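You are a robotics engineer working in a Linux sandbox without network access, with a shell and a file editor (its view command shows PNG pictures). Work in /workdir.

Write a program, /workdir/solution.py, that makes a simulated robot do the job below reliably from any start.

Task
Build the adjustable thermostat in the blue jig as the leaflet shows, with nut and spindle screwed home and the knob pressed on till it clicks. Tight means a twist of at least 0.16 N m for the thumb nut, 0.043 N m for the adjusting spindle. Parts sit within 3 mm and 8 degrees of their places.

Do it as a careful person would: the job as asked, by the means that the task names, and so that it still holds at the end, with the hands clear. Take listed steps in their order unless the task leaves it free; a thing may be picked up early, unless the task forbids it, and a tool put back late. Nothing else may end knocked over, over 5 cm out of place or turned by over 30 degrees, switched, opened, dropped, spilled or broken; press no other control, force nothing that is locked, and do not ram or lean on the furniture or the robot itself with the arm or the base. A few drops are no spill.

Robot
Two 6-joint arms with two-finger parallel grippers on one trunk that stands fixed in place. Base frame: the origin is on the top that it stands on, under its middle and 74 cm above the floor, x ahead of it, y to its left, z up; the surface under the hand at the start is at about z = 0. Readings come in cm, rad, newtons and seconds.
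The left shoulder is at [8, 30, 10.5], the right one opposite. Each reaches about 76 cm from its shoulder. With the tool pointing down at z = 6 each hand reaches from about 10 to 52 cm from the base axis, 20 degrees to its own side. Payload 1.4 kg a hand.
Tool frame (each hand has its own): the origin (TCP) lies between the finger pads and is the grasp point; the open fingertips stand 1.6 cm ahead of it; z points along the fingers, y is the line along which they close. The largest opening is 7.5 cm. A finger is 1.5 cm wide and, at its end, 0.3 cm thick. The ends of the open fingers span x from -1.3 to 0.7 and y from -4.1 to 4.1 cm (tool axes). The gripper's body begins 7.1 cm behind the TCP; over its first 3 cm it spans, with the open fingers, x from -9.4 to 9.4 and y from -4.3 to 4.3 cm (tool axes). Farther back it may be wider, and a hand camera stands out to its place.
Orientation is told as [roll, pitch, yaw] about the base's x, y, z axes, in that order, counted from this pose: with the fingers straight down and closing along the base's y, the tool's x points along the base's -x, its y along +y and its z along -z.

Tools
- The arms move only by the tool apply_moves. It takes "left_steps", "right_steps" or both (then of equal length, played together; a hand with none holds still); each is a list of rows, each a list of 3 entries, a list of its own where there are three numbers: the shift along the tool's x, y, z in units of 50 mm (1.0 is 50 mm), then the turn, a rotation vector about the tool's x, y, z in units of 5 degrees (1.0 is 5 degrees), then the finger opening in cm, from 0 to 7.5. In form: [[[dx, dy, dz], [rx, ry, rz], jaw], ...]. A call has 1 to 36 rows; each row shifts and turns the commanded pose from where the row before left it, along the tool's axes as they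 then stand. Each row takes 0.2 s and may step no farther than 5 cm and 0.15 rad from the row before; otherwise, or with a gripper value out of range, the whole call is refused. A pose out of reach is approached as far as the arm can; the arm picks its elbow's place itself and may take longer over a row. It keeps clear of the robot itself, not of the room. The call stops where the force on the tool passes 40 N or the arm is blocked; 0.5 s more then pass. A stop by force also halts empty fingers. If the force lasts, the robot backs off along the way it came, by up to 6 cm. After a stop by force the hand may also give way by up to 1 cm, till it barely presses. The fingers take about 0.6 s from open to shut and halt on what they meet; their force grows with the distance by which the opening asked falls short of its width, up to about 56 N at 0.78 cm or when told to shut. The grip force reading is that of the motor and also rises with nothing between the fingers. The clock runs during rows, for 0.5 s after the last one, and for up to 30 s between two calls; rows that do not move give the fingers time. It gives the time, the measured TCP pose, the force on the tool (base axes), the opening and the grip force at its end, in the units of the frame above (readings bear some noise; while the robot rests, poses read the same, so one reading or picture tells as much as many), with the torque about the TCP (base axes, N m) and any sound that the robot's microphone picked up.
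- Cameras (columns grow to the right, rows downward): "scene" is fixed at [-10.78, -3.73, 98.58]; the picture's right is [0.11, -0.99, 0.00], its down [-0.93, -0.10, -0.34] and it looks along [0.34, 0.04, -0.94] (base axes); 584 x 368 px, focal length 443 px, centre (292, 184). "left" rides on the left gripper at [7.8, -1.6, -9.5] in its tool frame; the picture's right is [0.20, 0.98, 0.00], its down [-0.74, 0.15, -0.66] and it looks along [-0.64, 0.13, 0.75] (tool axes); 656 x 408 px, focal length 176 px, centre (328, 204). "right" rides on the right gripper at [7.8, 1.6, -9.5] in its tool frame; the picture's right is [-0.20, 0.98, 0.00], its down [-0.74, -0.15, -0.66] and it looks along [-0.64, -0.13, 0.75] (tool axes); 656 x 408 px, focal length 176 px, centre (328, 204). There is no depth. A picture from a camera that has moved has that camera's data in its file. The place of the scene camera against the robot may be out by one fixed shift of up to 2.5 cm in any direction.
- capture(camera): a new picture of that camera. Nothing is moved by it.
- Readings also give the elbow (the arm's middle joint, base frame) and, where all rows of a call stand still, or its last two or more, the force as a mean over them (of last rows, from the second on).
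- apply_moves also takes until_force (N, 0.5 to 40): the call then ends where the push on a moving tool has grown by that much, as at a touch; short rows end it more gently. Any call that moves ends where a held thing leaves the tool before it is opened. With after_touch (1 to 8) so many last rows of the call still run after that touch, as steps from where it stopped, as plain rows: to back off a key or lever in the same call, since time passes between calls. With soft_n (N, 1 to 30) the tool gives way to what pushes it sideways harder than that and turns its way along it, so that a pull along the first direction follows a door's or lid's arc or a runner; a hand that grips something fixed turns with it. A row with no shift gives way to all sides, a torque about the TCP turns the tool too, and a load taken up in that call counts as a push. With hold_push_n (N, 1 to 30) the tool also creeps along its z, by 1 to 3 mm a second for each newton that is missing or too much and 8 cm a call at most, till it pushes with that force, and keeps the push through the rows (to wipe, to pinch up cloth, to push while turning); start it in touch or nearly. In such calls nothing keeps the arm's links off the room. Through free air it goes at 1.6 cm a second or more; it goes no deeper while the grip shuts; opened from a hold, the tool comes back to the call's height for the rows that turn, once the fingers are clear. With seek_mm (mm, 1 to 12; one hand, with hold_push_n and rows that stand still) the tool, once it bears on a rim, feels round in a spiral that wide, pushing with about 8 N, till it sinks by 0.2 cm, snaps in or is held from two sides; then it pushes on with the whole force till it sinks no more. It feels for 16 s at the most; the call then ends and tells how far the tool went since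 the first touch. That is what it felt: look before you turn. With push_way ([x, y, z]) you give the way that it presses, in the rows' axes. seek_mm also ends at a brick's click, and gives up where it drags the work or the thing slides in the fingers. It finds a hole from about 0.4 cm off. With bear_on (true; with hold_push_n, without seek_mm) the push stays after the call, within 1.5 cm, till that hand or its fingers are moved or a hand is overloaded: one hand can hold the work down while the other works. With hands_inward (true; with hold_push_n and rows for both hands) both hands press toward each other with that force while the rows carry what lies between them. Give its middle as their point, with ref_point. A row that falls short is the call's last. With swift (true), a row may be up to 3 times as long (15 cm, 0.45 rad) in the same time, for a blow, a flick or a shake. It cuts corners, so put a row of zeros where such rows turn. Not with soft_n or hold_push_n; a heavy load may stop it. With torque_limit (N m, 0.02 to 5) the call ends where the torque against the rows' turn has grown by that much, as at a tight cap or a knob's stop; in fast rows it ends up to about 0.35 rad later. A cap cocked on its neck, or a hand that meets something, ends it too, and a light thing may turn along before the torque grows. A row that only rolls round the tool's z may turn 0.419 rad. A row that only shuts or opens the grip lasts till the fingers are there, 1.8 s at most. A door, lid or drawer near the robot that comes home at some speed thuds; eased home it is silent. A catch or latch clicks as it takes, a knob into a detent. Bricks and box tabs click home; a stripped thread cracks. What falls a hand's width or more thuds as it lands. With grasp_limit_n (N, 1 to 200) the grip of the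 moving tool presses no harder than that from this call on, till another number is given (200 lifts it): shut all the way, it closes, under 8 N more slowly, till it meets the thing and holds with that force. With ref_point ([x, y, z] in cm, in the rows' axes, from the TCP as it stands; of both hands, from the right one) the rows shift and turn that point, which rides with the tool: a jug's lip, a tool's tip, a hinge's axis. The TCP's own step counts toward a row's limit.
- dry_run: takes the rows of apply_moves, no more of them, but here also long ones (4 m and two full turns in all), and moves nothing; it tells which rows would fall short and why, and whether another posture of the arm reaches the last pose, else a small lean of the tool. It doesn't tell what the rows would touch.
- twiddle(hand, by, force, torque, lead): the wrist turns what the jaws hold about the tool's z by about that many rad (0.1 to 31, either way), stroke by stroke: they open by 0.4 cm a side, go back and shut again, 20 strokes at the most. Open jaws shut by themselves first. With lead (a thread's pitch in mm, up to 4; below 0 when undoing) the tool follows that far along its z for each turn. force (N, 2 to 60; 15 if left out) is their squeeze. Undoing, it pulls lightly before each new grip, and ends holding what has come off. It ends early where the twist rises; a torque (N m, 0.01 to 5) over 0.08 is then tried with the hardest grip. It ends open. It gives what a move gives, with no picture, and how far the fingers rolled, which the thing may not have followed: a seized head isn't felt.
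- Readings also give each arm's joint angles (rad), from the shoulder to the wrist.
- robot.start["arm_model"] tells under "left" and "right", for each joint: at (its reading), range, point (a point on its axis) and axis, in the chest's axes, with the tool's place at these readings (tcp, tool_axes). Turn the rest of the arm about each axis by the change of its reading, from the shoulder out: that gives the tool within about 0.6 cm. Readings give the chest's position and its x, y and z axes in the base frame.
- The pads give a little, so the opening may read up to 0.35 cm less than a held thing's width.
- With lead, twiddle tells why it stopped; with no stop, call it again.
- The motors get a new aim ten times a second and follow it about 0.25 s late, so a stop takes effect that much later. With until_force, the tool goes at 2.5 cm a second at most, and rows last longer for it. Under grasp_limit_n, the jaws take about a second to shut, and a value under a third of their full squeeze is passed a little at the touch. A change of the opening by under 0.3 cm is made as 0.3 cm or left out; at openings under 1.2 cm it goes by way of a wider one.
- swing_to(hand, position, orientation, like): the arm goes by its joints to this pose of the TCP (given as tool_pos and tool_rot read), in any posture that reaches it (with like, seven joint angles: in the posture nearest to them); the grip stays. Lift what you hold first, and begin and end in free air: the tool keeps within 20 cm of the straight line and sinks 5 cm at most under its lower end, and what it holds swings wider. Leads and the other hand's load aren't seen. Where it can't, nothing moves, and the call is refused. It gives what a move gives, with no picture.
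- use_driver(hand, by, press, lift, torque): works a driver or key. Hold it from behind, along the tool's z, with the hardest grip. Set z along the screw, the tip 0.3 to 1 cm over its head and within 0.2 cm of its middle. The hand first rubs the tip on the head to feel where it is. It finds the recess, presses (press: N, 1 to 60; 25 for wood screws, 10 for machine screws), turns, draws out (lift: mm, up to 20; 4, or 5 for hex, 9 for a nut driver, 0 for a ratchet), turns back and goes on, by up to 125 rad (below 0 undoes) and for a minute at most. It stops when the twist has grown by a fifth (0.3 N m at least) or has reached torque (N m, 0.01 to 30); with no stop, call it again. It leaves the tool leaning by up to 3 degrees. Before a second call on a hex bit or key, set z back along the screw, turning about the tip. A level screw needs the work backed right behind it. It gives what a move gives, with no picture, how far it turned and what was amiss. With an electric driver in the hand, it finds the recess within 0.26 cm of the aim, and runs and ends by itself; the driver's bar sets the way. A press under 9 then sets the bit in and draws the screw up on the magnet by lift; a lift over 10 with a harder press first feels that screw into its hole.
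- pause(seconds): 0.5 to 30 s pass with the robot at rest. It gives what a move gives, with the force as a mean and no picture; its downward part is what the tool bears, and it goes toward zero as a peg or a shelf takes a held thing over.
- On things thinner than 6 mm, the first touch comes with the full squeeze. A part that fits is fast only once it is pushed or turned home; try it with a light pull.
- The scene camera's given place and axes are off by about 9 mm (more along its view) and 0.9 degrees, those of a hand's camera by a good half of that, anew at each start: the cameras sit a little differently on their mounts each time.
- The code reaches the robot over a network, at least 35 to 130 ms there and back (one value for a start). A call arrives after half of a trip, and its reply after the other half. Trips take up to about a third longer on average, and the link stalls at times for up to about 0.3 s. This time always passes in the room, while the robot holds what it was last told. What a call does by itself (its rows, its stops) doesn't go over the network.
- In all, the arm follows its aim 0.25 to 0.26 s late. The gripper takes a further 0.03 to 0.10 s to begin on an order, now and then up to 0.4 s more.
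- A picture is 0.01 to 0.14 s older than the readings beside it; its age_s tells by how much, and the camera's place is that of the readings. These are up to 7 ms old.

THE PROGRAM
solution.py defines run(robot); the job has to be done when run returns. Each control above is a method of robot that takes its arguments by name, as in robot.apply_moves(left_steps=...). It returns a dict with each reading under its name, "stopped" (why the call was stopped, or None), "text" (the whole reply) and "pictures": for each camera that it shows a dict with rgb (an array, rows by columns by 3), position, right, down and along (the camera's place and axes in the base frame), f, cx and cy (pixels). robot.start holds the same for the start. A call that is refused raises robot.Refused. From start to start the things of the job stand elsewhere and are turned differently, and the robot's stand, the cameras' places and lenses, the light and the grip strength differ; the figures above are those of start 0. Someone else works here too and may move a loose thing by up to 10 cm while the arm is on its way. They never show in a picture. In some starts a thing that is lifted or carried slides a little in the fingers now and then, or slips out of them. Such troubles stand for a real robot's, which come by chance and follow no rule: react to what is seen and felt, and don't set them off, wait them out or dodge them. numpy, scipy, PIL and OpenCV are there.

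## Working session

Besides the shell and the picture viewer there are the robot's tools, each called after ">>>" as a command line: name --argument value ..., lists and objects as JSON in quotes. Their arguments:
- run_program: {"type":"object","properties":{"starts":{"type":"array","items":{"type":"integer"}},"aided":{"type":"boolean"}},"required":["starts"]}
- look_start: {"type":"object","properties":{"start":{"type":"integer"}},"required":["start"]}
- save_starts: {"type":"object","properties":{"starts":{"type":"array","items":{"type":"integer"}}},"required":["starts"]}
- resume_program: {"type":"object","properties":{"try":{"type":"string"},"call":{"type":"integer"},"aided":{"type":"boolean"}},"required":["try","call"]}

Start 0 reads:
time: 0.0
left_tool_pos: [39.77, 29.46, 11.48]
left_tool_rot: [-0.01, 0.012, 0.003]
left_ft_force: [-0.5, 0.4, 0.3]
left_wrist_torque: [-0.03, -0.01, -0.02]
left_finger_gap: 7.5
left_grasp_force: 0.0
left_joint angles: [0.009, 0.44, 0.0, 1.328, 1.384, 1.56, 0.014]
left_elbow: [19.3, 29.9, 34.42]
right_tool_pos: [39.8, -29.43, 12.21]
right_tool_rot: [0.012, 0.019, -0.009]
right_ft_force: [0.3, -1.4, -0.3]
right_wrist_torque: [0.02, -0.03, 0.01]
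right_finger_gap: 7.5
right_grasp_force: 0.0
right_joint angles: [0.009, 0.45, 0.0, 1.285, 1.426, 1.557, 0.016]
right_elbow: [19.5, -29.9, 34.3]
chest position: [0.02, -0.0, 10.5]
chest axes: [[1.0, 0.0, 0.0], [0.0, 1.0, 0.0], [0.0, 0.0, 1.0]]
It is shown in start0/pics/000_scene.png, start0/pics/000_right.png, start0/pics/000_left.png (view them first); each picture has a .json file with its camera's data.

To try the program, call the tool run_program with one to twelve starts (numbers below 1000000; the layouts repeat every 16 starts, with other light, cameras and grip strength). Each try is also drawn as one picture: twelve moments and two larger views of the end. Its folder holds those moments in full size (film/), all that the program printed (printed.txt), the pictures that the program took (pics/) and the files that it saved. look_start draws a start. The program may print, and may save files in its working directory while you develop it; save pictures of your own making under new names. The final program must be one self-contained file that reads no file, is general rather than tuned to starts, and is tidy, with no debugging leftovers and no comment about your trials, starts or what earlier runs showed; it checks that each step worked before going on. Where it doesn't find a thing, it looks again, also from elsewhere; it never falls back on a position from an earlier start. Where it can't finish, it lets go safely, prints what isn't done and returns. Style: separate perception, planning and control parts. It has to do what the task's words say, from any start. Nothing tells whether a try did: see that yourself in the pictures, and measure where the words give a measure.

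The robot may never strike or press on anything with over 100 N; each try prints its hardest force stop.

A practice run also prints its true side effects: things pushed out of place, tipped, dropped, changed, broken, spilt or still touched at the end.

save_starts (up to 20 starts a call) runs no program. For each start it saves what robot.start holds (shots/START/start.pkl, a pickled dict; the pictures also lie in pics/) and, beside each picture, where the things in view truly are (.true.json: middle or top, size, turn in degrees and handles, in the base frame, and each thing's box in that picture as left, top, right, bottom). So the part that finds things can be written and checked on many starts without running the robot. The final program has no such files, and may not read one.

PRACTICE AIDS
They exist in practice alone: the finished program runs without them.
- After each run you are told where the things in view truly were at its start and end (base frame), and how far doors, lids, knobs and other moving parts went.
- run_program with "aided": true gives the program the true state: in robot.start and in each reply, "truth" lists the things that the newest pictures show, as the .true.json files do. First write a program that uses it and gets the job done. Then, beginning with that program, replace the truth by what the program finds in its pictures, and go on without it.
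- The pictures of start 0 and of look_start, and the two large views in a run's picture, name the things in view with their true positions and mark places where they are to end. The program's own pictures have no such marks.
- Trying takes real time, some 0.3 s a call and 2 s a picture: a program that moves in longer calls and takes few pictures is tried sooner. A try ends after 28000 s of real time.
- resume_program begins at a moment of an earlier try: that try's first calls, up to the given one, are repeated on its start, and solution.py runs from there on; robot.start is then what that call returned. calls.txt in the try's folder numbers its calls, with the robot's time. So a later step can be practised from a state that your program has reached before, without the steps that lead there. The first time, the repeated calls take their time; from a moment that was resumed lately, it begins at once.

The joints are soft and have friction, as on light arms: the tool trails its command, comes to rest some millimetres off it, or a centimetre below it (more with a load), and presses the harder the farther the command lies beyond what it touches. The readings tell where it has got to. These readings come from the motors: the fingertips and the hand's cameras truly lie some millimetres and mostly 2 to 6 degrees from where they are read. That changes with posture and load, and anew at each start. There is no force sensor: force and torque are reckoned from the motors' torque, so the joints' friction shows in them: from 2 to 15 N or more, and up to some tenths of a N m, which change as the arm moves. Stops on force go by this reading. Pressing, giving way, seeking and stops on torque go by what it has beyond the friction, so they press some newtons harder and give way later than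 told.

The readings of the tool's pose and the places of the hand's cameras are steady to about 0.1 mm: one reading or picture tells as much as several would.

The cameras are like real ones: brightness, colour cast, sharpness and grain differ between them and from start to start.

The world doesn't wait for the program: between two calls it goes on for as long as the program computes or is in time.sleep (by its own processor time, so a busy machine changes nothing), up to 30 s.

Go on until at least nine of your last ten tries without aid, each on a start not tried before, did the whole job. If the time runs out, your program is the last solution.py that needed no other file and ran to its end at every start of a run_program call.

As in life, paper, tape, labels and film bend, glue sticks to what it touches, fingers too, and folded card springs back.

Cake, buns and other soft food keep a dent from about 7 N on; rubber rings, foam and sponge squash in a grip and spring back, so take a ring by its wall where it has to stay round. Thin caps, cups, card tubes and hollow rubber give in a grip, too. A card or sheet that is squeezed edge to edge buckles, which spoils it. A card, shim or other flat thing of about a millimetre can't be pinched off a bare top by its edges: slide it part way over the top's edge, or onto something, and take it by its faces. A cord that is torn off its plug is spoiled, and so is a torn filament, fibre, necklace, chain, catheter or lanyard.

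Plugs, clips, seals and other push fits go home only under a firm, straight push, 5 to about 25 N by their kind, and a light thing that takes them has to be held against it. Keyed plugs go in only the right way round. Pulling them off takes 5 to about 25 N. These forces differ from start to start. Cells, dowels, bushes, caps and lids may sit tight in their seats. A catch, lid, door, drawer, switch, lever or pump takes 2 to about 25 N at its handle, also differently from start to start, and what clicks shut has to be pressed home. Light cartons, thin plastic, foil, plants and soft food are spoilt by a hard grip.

```bash
cd /workdir; ls -laR . | head -60; cat start0/pics/*.json; nproc; free -g; python3 -V
```

```text
.:
total 16
drwxr-xr-x  4 agent agent 4096 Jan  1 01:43 .
drwxr-xr-x 22 root  root  4096 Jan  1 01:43 ..
drwxr-xr-x  2 agent agent 4096 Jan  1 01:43 pics
drwxr-xr-x  3 agent agent 4096 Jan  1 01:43 start0

./pics:
total 8
drwxr-xr-x 2 agent agent 4096 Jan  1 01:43 .
drwxr-xr-x 4 agent agent 4096 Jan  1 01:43 ..

./start0:
total 12
drwxr-xr-x 3 agent agent 4096 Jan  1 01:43 .
drwxr-xr-x 4 agent agent 4096 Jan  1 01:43 ..
drwxr-xr-x 2 agent agent 4096 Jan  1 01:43 pics

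./start0/pics:
total 1064
drwxr-xr-x 2 agent agent   4096 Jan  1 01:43 .
drwxr-xr-x 3 agent agent   4096 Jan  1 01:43 ..
-rw-r--r-- 1 agent agent    194 Jan  1  1970 000_left.json
-rw-r--r-- 1 agent agent 374662 Jan  1  1970 000_left.png
-rw-r--r-- 1 agent agent    197 Jan  1  1970 000_right.json
-rw-r--r-- 1 agent agent 359496 Jan  1  1970 000_right.png
-rw-r--r-- 1 agent agent    195 Jan  1  1970 000_scene.json
-rw-r--r-- 1 agent agent 330824 Jan  1  1970 000_scene.png
{"position": [32.18, 27.9, 21.09], "right": [-0.2071, 0.9783, -0.0072], "down": [0.7451, 0.1624, 0.6469], "along": [0.634, 0.1285, -0.7626], "f": 176.2, "cx": 328.0, "cy": 204.0, "age_s": 0.035}{"position": [32.19, -27.83, 21.91], "right": [0.2116, 0.9774, 0.0089], "down": [0.7499, -0.1681, 0.6398], "along": [0.6268, -0.1287, -0.7685], "f": 176.2, "cx": 328.0, "cy": 204.0, "age_s": 0.042}{"position": [-10.78, -3.73, 98.58], "right": [0.106, -0.9944, 0.0], "down": [-0.9334, -0.0995, -0.3447], "along": [0.3428, 0.0365, -0.9387], "f": 443.2, "cx": 292.0, "cy": 184.0, "age_s": 0.075}2
               total        used        free      shared  buff/cache   available
Mem:               3           0           3           0           0           3
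Swap:              0           0           0
Python 3.13.15
```

View /workdir/start0/pics/000_scene.png

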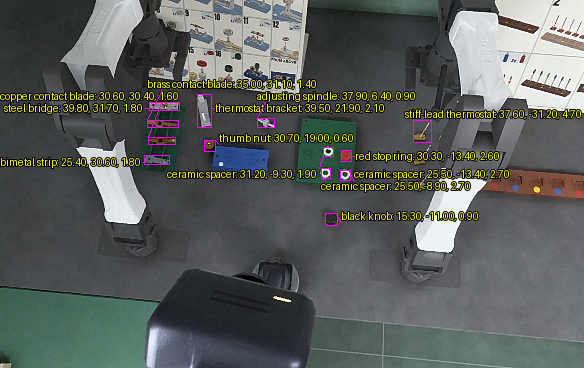

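View /workdir/start0/pics/000_right.png

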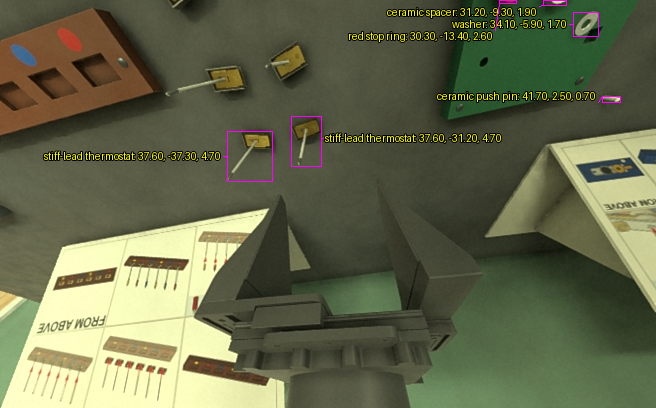

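View /workdir/start0/pics/000_left.png

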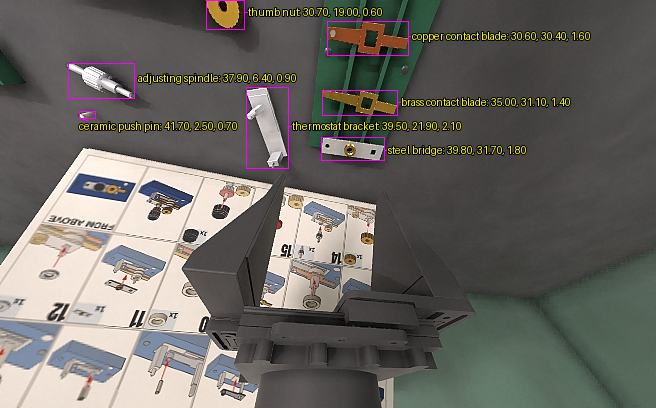

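>>> save_starts --starts '[0,1,2,3,4,5,6,7,8,9,10,11,12,13,14,15]'

```text
shots/0: start.pkl, pics/000_scene.true.json, pics/000_right.true.json, pics/000_left.true.json
shots/1: start.pkl, pics/000_scene.true.json, pics/000_right.true.json, pics/000_left.true.json
shots/2: start.pkl, pics/000_scene.true.json, pics/000_right.true.json, pics/000_left.true.json
shots/3: start.pkl, pics/000_scene.true.json, pics/000_right.true.json, pics/000_left.true.json
shots/4: start.pkl, pics/000_scene.true.json, pics/000_right.true.json, pics/000_left.true.json
shots/5: start.pkl, pics/000_scene.true.json, pics/000_right.true.json, pics/000_left.true.json
shots/6: start.pkl, pics/000_scene.true.json, pics/000_right.true.json, pics/000_left.true.json
shots/7: start.pkl, pics/000_scene.true.json, pics/000_right.true.json, pics/000_left.true.json
shots/8: start.pkl, pics/000_scene.true.json, pics/000_right.true.json, pics/000_left.true.json
shots/9: start.pkl, pics/000_scene.true.json, pics/000_right.true.json, pics/000_left.true.json
shots/10: start.pkl, pics/000_scene.true.json, pics/000_right.true.json, pics/000_left.true.json
shots/11: start.pkl, pics/000_scene.true.json, pics/000_right.true.json, pics/000_left.true.json
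shots/12: start.pkl, pics/000_scene.true.json, pics/000_right.true.json, pics/000_left.true.json
shots/13: start.pkl, pics/000_scene.true.json, pics/000_right.true.json, pics/000_left.true.json
shots/14: start.pkl, pics/000_scene.true.json, pics/000_right.true.json, pics/000_left.true.json
shots/15: start.pkl, pics/000_scene.true.json, pics/000_right.true.json, pics/000_left.true.json
```

>>> look_start --start 1

```text
time: 0.0
left_tool_pos: [39.74, 29.47, 11.48]
left_tool_rot: [-0.01, 0.012, 0.007]
left_ft_force: [-0.2, -0.2, -0.1]
left_wrist_torque: [0.0, 0.0, 0.04]
left_finger_gap: 7.51
left_grasp_force: 0.1
left_joint angles: [0.009, 0.44, 0.0, 1.33, 1.384, 1.56, 0.014]
left_elbow: [19.19, 29.88, 34.41]
right_tool_pos: [39.78, -29.48, 12.18]
right_tool_rot: [0.009, 0.021, -0.004]
right_ft_force: [-0.7, 0.5, -0.1]
right_wrist_torque: [-0.02, 0.0, 0.0]
right_finger_gap: 7.51
right_grasp_force: 0.1
right_joint angles: [0.009, 0.452, 0.0, 1.285, 1.426, 1.562, 0.014]
right_elbow: [19.61, -29.91, 34.2]
chest position: [0.01, -0.01, 10.5]
chest axes: [[1.0, 0.0, 0.0], [0.0, 1.0, 0.0], [0.0, 0.0, 1.0]]
pictures: runs/002_start1/pics/000_scene.png, runs/002_start1/pics/000_right.png, runs/002_start1/pics/000_left.png
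```

```bash
cd /workdir; ls -R shots/0 runs; cat shots/0/pics/000_scene.true.json; echo; cat shots/0/pics/000_left.true.json; python3 -c "
import pickle
d=pickle.load(open('shots/0/start.pkl','rb'))
for k,v in d.items():
    if k!='pictures': print(k,':',v)
for k,v in d['pictures'].items(): print(k,{a:(b.shape if a=='rgb' else b) for a,b in v.items()})
"; pip list 2>/dev/null; which gcc g++ cc
```

```text
runs:
002_start1

runs/002_start1:
pics

runs/002_start1/pics:
000_left.json
000_left.png
000_right.json
000_right.png
000_scene.json
000_scene.png

shots/0:
pics
start.pkl

shots/0/pics:
000_left.json
000_left.png
000_left.true.json
000_right.json
000_right.png
000_right.true.json
000_scene.json
000_scene.png
000_scene.true.json
{"time_s": 0.0, "things": [{"name": "thermostat bracket", "centre": [39.5, 21.9, 2.1], "size": [7.4, 2.2, 4.2], "yaw": 18.0, "tilt": 0, "foot_top_z": [0.0, 4.2], "box": [197, 94, 211, 127]}, {"name": "bimetal strip", "centre": [25.4, 30.6, 1.8], "size": [5.5, 1.8, 0.7], "yaw": -95.0, "tilt": 0, "foot_top_z": [1.4, 2.1], "box": [144, 155, 169, 164]}, {"name": "ceramic push pin", "centre": [41.7, 2.5, 0.7], "size": [0.4, 0.4, 1.3], "yaw": 40.0, "tilt": 0, "foot_top_z": [0.0, 1.3]}, {"name": "ceramic spacer", "centre": [31.2, -9.3, 1.9], "size": [2.2, 2.2, 0.6], "yaw": -90.0, "tilt": 0, "foot_top_z": [1.6, 2.2], "box": [323, 147, 333, 156]}, {"name": "copper contact blade", "centre": [30.6, 30.4, 1.6], "size": [6.5, 1.8, 0.4], "yaw": -86.0, "tilt": 0, "foot_top_z": [1.4, 1.8], "box": [148, 137, 175, 144]}, {"name": "ceramic spacer", "centre": [25.5, -8.9, 2.7], "size": [2.2, 2.2, 0.6], "yaw": -93.0, "tilt": 0, "foot_top_z": [2.4, 3.0], "box": [321, 168, 330, 178]}, {"name": "brass contact blade", "centre": [35.0, 31.1, 1.4], "size": [7.4, 1.8, 0.4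], "yaw": -91.0, "tilt": 0, "foot_top_z": [1.1, 1.6], "box": [147, 120, 178, 127]}, {"name": "ceramic spacer", "centre": [25.5, -13.4, 2.7], "size": [2.2, 2.2, 0.6], "yaw": -90.0, "tilt": 0, "foot_top_z": [2.4, 3.0], "box": [340, 170, 350, 180]}, {"name": "steel bridge", "centre": [39.8, 31.7, 1.8], "size": [7.0, 1.8, 0.7], "yaw": -88.0, "tilt": 0, "foot_top_z": [1.4, 2.1], "box": [149, 102, 179, 110]}, {"name": "washer", "centre": [34.1, -5.9, 1.7], "size": [1.4, 1.4, 0.2], "yaw": -85.0, "tilt": 0, "foot_top_z": [1.6, 1.8]}, {"name": "red stop ring", "centre": [30.3, -13.4, 2.6], "size": [2.4, 2.4, 0.4], "yaw": -90.0, "tilt": 0, "foot_top_z": [2.4, 2.8], "box": [341, 150, 351, 161]}, {"name": "thumb nut", "centre": [30.7, 19.0, 0.6], "size": [2.4, 2.4, 1.2], "yaw": -135.0, "tilt": 0, "foot_top_z": [0.0, 1.2], "box": [204, 140, 215, 151]}, {"name": "adjusting spindle", "centre": [37.9, 6.4, 0.9], "size": [1.8, 1.8, 4.7], "yaw": 70.0, "tilt": 90, "foot_top_z": [0.0, 1.8], "box": [257, 118, 274, 127]}, {"name": "black knob", "centre": [15.3, -11.0, 0.9], "size": [2.6, 2.6, 1.7], "yaw": -88.0, "tilt": 0, "foot_top_z": [0.0, 1.7], "box": [325, 213, 337, 225]}, {"name": "stiff-lead thermostat", "centre": [37.6, -31.2, 4.7], "size": [3.0, 1.8, 9.4], "yaw": -84.0, "tilt": 0, "foot_top_z": [0.0, 9.4], "box": [413, 120, 431, 142]}, {"name": "stiff-lead thermostat", "centre": [37.6, -37.3, 4.7], "size": [3.0, 1.8, 9.4], "yaw": -103.0, "tilt": 0, "foot_top_z": [0.0, 9.4]}]}
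{"time_s": 0.0, "things": [{"name": "thermostat bracket", "centre": [39.5, 21.9, 2.1], "size": [7.4, 2.2, 4.2], "yaw": 18.0, "tilt": 0, "foot_top_z": [0.0, 4.2], "box": [246, 87, 288, 168]}, {"name": "bimetal strip", "centre": [25.4, 30.6, 1.8], "size": [5.5, 1.8, 0.7], "yaw": -95.0, "tilt": 0, "foot_top_z": [1.4, 2.1]}, {"name": "ceramic push pin", "centre": [41.7, 2.5, 0.7], "size": [0.4, 0.4, 1.3], "yaw": 40.0, "tilt": 0, "foot_top_z": [0.0, 1.3], "box": [79, 111, 95, 118]}, {"name": "ceramic spacer", "centre": [31.2, -9.3, 1.9], "size": [2.2, 2.2, 0.6], "yaw": -90.0, "tilt": 0, "foot_top_z": [1.6, 2.2]}, {"name": "copper contact blade", "centre": [30.6, 30.4, 1.6], "size": [6.5, 1.8, 0.4], "yaw": -86.0, "tilt": 0, "foot_top_z": [1.4, 1.8], "box": [327, 21, 408, 55]}, {"name": "ceramic spacer", "centre": [25.5, -8.9, 2.7], "size": [2.2, 2.2, 0.6], "yaw": -93.0, "tilt": 0, "foot_top_z": [2.4, 3.0]}, {"name": "brass contact blade", "centre": [35.0, 31.1, 1.4], "size": [7.4, 1.8, 0.4], "yaw": -91.0, "tilt": 0, "foot_top_z": [1.1, 1.6], "box": [322, 90, 397, 115]}, {"name": "ceramic spacer", "centre": [25.5, -13.4, 2.7], "size": [2.2, 2.2, 0.6], "yaw": -90.0, "tilt": 0, "foot_top_z": [2.4, 3.0]}, {"name": "steel bridge", "centre": [39.8, 31.7, 1.8], "size": [7.0, 1.8, 0.7], "yaw": -88.0, "tilt": 0, "foot_top_z": [1.4, 2.1], "box": [321, 137, 384, 160]}, {"name": "washer", "centre": [34.1, -5.9, 1.7], "size": [1.4, 1.4, 0.2], "yaw": -85.0, "tilt": 0, "foot_top_z": [1.6, 1.8]}, {"name": "red stop ring", "centre": [30.3, -13.4, 2.6], "size": [2.4, 2.4, 0.4], "yaw": -90.0, "tilt": 0, "foot_top_z": [2.4, 2.8]}, {"name": "thumb nut", "centre": [30.7, 19.0, 0.6], "size": [2.4, 2.4, 1.2], "yaw": -135.0, "tilt": 0, "foot_top_z": [0.0, 1.2], "box": [206, 0, 244, 29]}, {"name": "adjusting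 spindle", "centre": [37.9, 6.4, 0.9], "size": [1.8, 1.8, 4.7], "yaw": 70.0, "tilt": 90, "foot_top_z": [0.0, 1.8], "box": [68, 63, 134, 98]}, {"name": "black knob", "centre": [15.3, -11.0, 0.9], "size": [2.6, 2.6, 1.7], "yaw": -88.0, "tilt": 0, "foot_top_z": [0.0, 1.7]}, {"name": "stiff-lead thermostat", "centre": [37.6, -31.2, 4.7], "size": [3.0, 1.8, 9.4], "yaw": -84.0, "tilt": 0, "foot_top_z": [0.0, 9.4]}, {"name": "stiff-lead thermostat", "centre": [37.6, -37.3, 4.7], "size": [3.0, 1.8, 9.4], "yaw": -103.0, "tilt": 0, "foot_top_z": [0.0, 9.4]}]}stopped : None
text : time: 0.0
left_tool_pos: [39.77, 29.46, 11.48]
left_tool_rot: [-0.01, 0.012, 0.003]
left_ft_force: [-0.5, 0.4, 0.3]
left_wrist_torque: [-0.03, -0.01, -0.02]
left_finger_gap: 7.5
left_grasp_force: 0.0
left_joint angles: [0.009, 0.44, 0.0, 1.328, 1.384, 1.56, 0.014]
left_elbow: [19.3, 29.9, 34.42]
right_tool_pos: [39.8, -29.43, 12.21]
right_tool_rot: [0.012, 0.019, -0.009]
right_ft_force: [0.3, -1.4, -0.3]
right_wrist_torque: [0.02, -0.03, 0.01]
right_finger_gap: 7.5
right_grasp_force: 0.0
right_joint angles: [0.009, 0.45, 0.0, 1.285, 1.426, 1.557, 0.016]
right_elbow: [19.5, -29.9, 34.3]
chest position: [0.02, -0.0, 10.5]
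chest axes: [[1.0, 0.0, 0.0], [0.0, 1.0, 0.0], [0.0, 0.0, 1.0]]
time : 0.0
left_tool_pos : [39.77, 29.46, 11.48]
left_tool_rot : [-0.01, 0.012, 0.003]
left_ft_force : [-0.5, 0.4, 0.3]
left_wrist_torque : [-0.03, -0.01, -0.02]
left_finger_gap : 7.5
left_grasp_force : 0.0
left_joint angles : [0.009, 0.44, 0.0, 1.328, 1.384, 1.56, 0.014]
left_elbow : [19.3, 29.9, 34.42]
right_tool_pos : [39.8, -29.43, 12.21]
right_tool_rot : [0.012, 0.019, -0.009]
right_ft_force : [0.3, -1.4, -0.3]
right_wrist_torque : [0.02, -0.03, 0.01]
right_finger_gap : 7.5
right_grasp_force : 0.0
right_joint angles : [0.009, 0.45, 0.0, 1.285, 1.426, 1.557, 0.016]
right_elbow : [19.5, -29.9, 34.3]
chest position : [0.02, -0.0, 10.5]
chest axes : [[1.0, 0.0, 0.0], [0.0, 1.0, 0.0], [0.0, 0.0, 1.0]]
arm_model : {'left': {'at': [0.00942, 0.44052, 0.0, 1.32837, 1.38422, 1.56067, 0.01344], 'range': [[-2.58309, 3.01942], [-1.53589, 2.05949], [0.0, 0.0], [0.03491, 3.05433], [-1.53589, 1.53589], [0.03491, 3.10669], [-2.05949, 2.05949]], 'point': [[6.0, 30.0, -4.09], [8.0, 29.98, 0.0], [8.0, 29.98, 0.0], [19.26, 29.87, 23.88], [44.46, 29.64, 24.95], [48.32, 29.6, 17.5], [44.33, 29.61, 14.02]], 'axis': [[0.0, 0.0, -1.0], [0.0093, 1.0, 0.0], [0.0, 0.0, 0.0], [0.0093, 1.0, 0.0], [0.0093, 1.0, 0.0], [0.9999, -0.0093, -0.0114], [0.0115, 0.0101, 0.9999]], 'slides': [False, False, False, False, False, False, False], 'tcp': [39.78, 29.46, 0.97], 'tool_axes': [[-0.9999, -0.0041, 0.0115], [-0.0042, 0.9999, -0.01], [-0.0115, -0.0101, -0.9999]]}, 'right': {'at': [0.00785, 0.45117, 0.0, 1.28474, 1.42558, 1.55736, 0.01641], 'range': [[-2.58309, 3.01942], [-1.53589, 2.05949], [0.0, 0.0], [0.03491, 3.05433], [-1.53589, 1.53589], [0.03491, 3.10669], [-2.05949, 2.05949]], 'point': [[6.0, -30.0, -4.09], [8.0, -29.98, 0.0], [8.0, -29.98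, 0.0], [19.51, -29.89, 23.76], [44.66, -29.69, 25.66], [48.46, -29.67, 18.18], [44.44, -29.65, 14.73]], 'axis': [[0.0, 0.0, 1.0], [-0.0079, 1.0, 0.0], [0.0, 0.0, 0.0], [-0.0079, 1.0, 0.0], [-0.0079, 1.0, 0.0], [-0.9998, -0.0079, 0.0197], [-0.0198, 0.0133, -0.9997]], 'slides': [False, False, False, False, False, False, False], 'tcp': [39.79, -29.44, 1.72], 'tool_axes': [[-0.9998, 0.0085, 0.02], [0.0088, 0.9999, 0.0131], [-0.0198, 0.0133, -0.9997]]}}
scene {'position': array([-10.78,  -3.73,  98.58]), 'right': array([ 0.106 , -0.9944,  0.    ]), 'down': array([-0.9334, -0.0995, -0.3447]), 'along': array([ 0.3428,  0.0365, -0.9387]), 'f': 443.2, 'cx': 292.0, 'cy': 184.0, 'age_s': 0.075, 'rgb': (368, 584, 3)}
right {'position': array([ 32.19, -27.83,  21.91]), 'right': array([0.2116, 0.9774, 0.0089]), 'down': array([ 0.7499, -0.1681,  0.6398]), 'along': array([ 0.6268, -0.1287, -0.7685]), 'f': 176.2, 'cx': 328.0, 'cy': 204.0, 'age_s': 0.042, 'rgb': (408, 656, 3)}
left {'position': array([32.18, 27.9 , 21.09]), 'right': array([-0.2071,  0.9783, -0.0072]), 'down': array([0.7451, 0.1624, 0.6469]), 'along': array([ 0.634 ,  0.1285, -0.7626]), 'f': 176.2, 'cx': 328.0, 'cy': 204.0, 'age_s': 0.035, 'rgb': (408, 656, 3)}which: no gcc in (/usr/local/sbin:/usr/local/bin:/usr/sbin:/usr/bin:/sbin:/bin)
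which: no g++ in (/usr/local/sbin:/usr/local/bin:/usr/sbin:/usr/bin:/sbin:/bin)
which: no cc in (/usr/local/sbin:/usr/local/bin:/usr/sbin:/usr/bin:/sbin:/bin)
```

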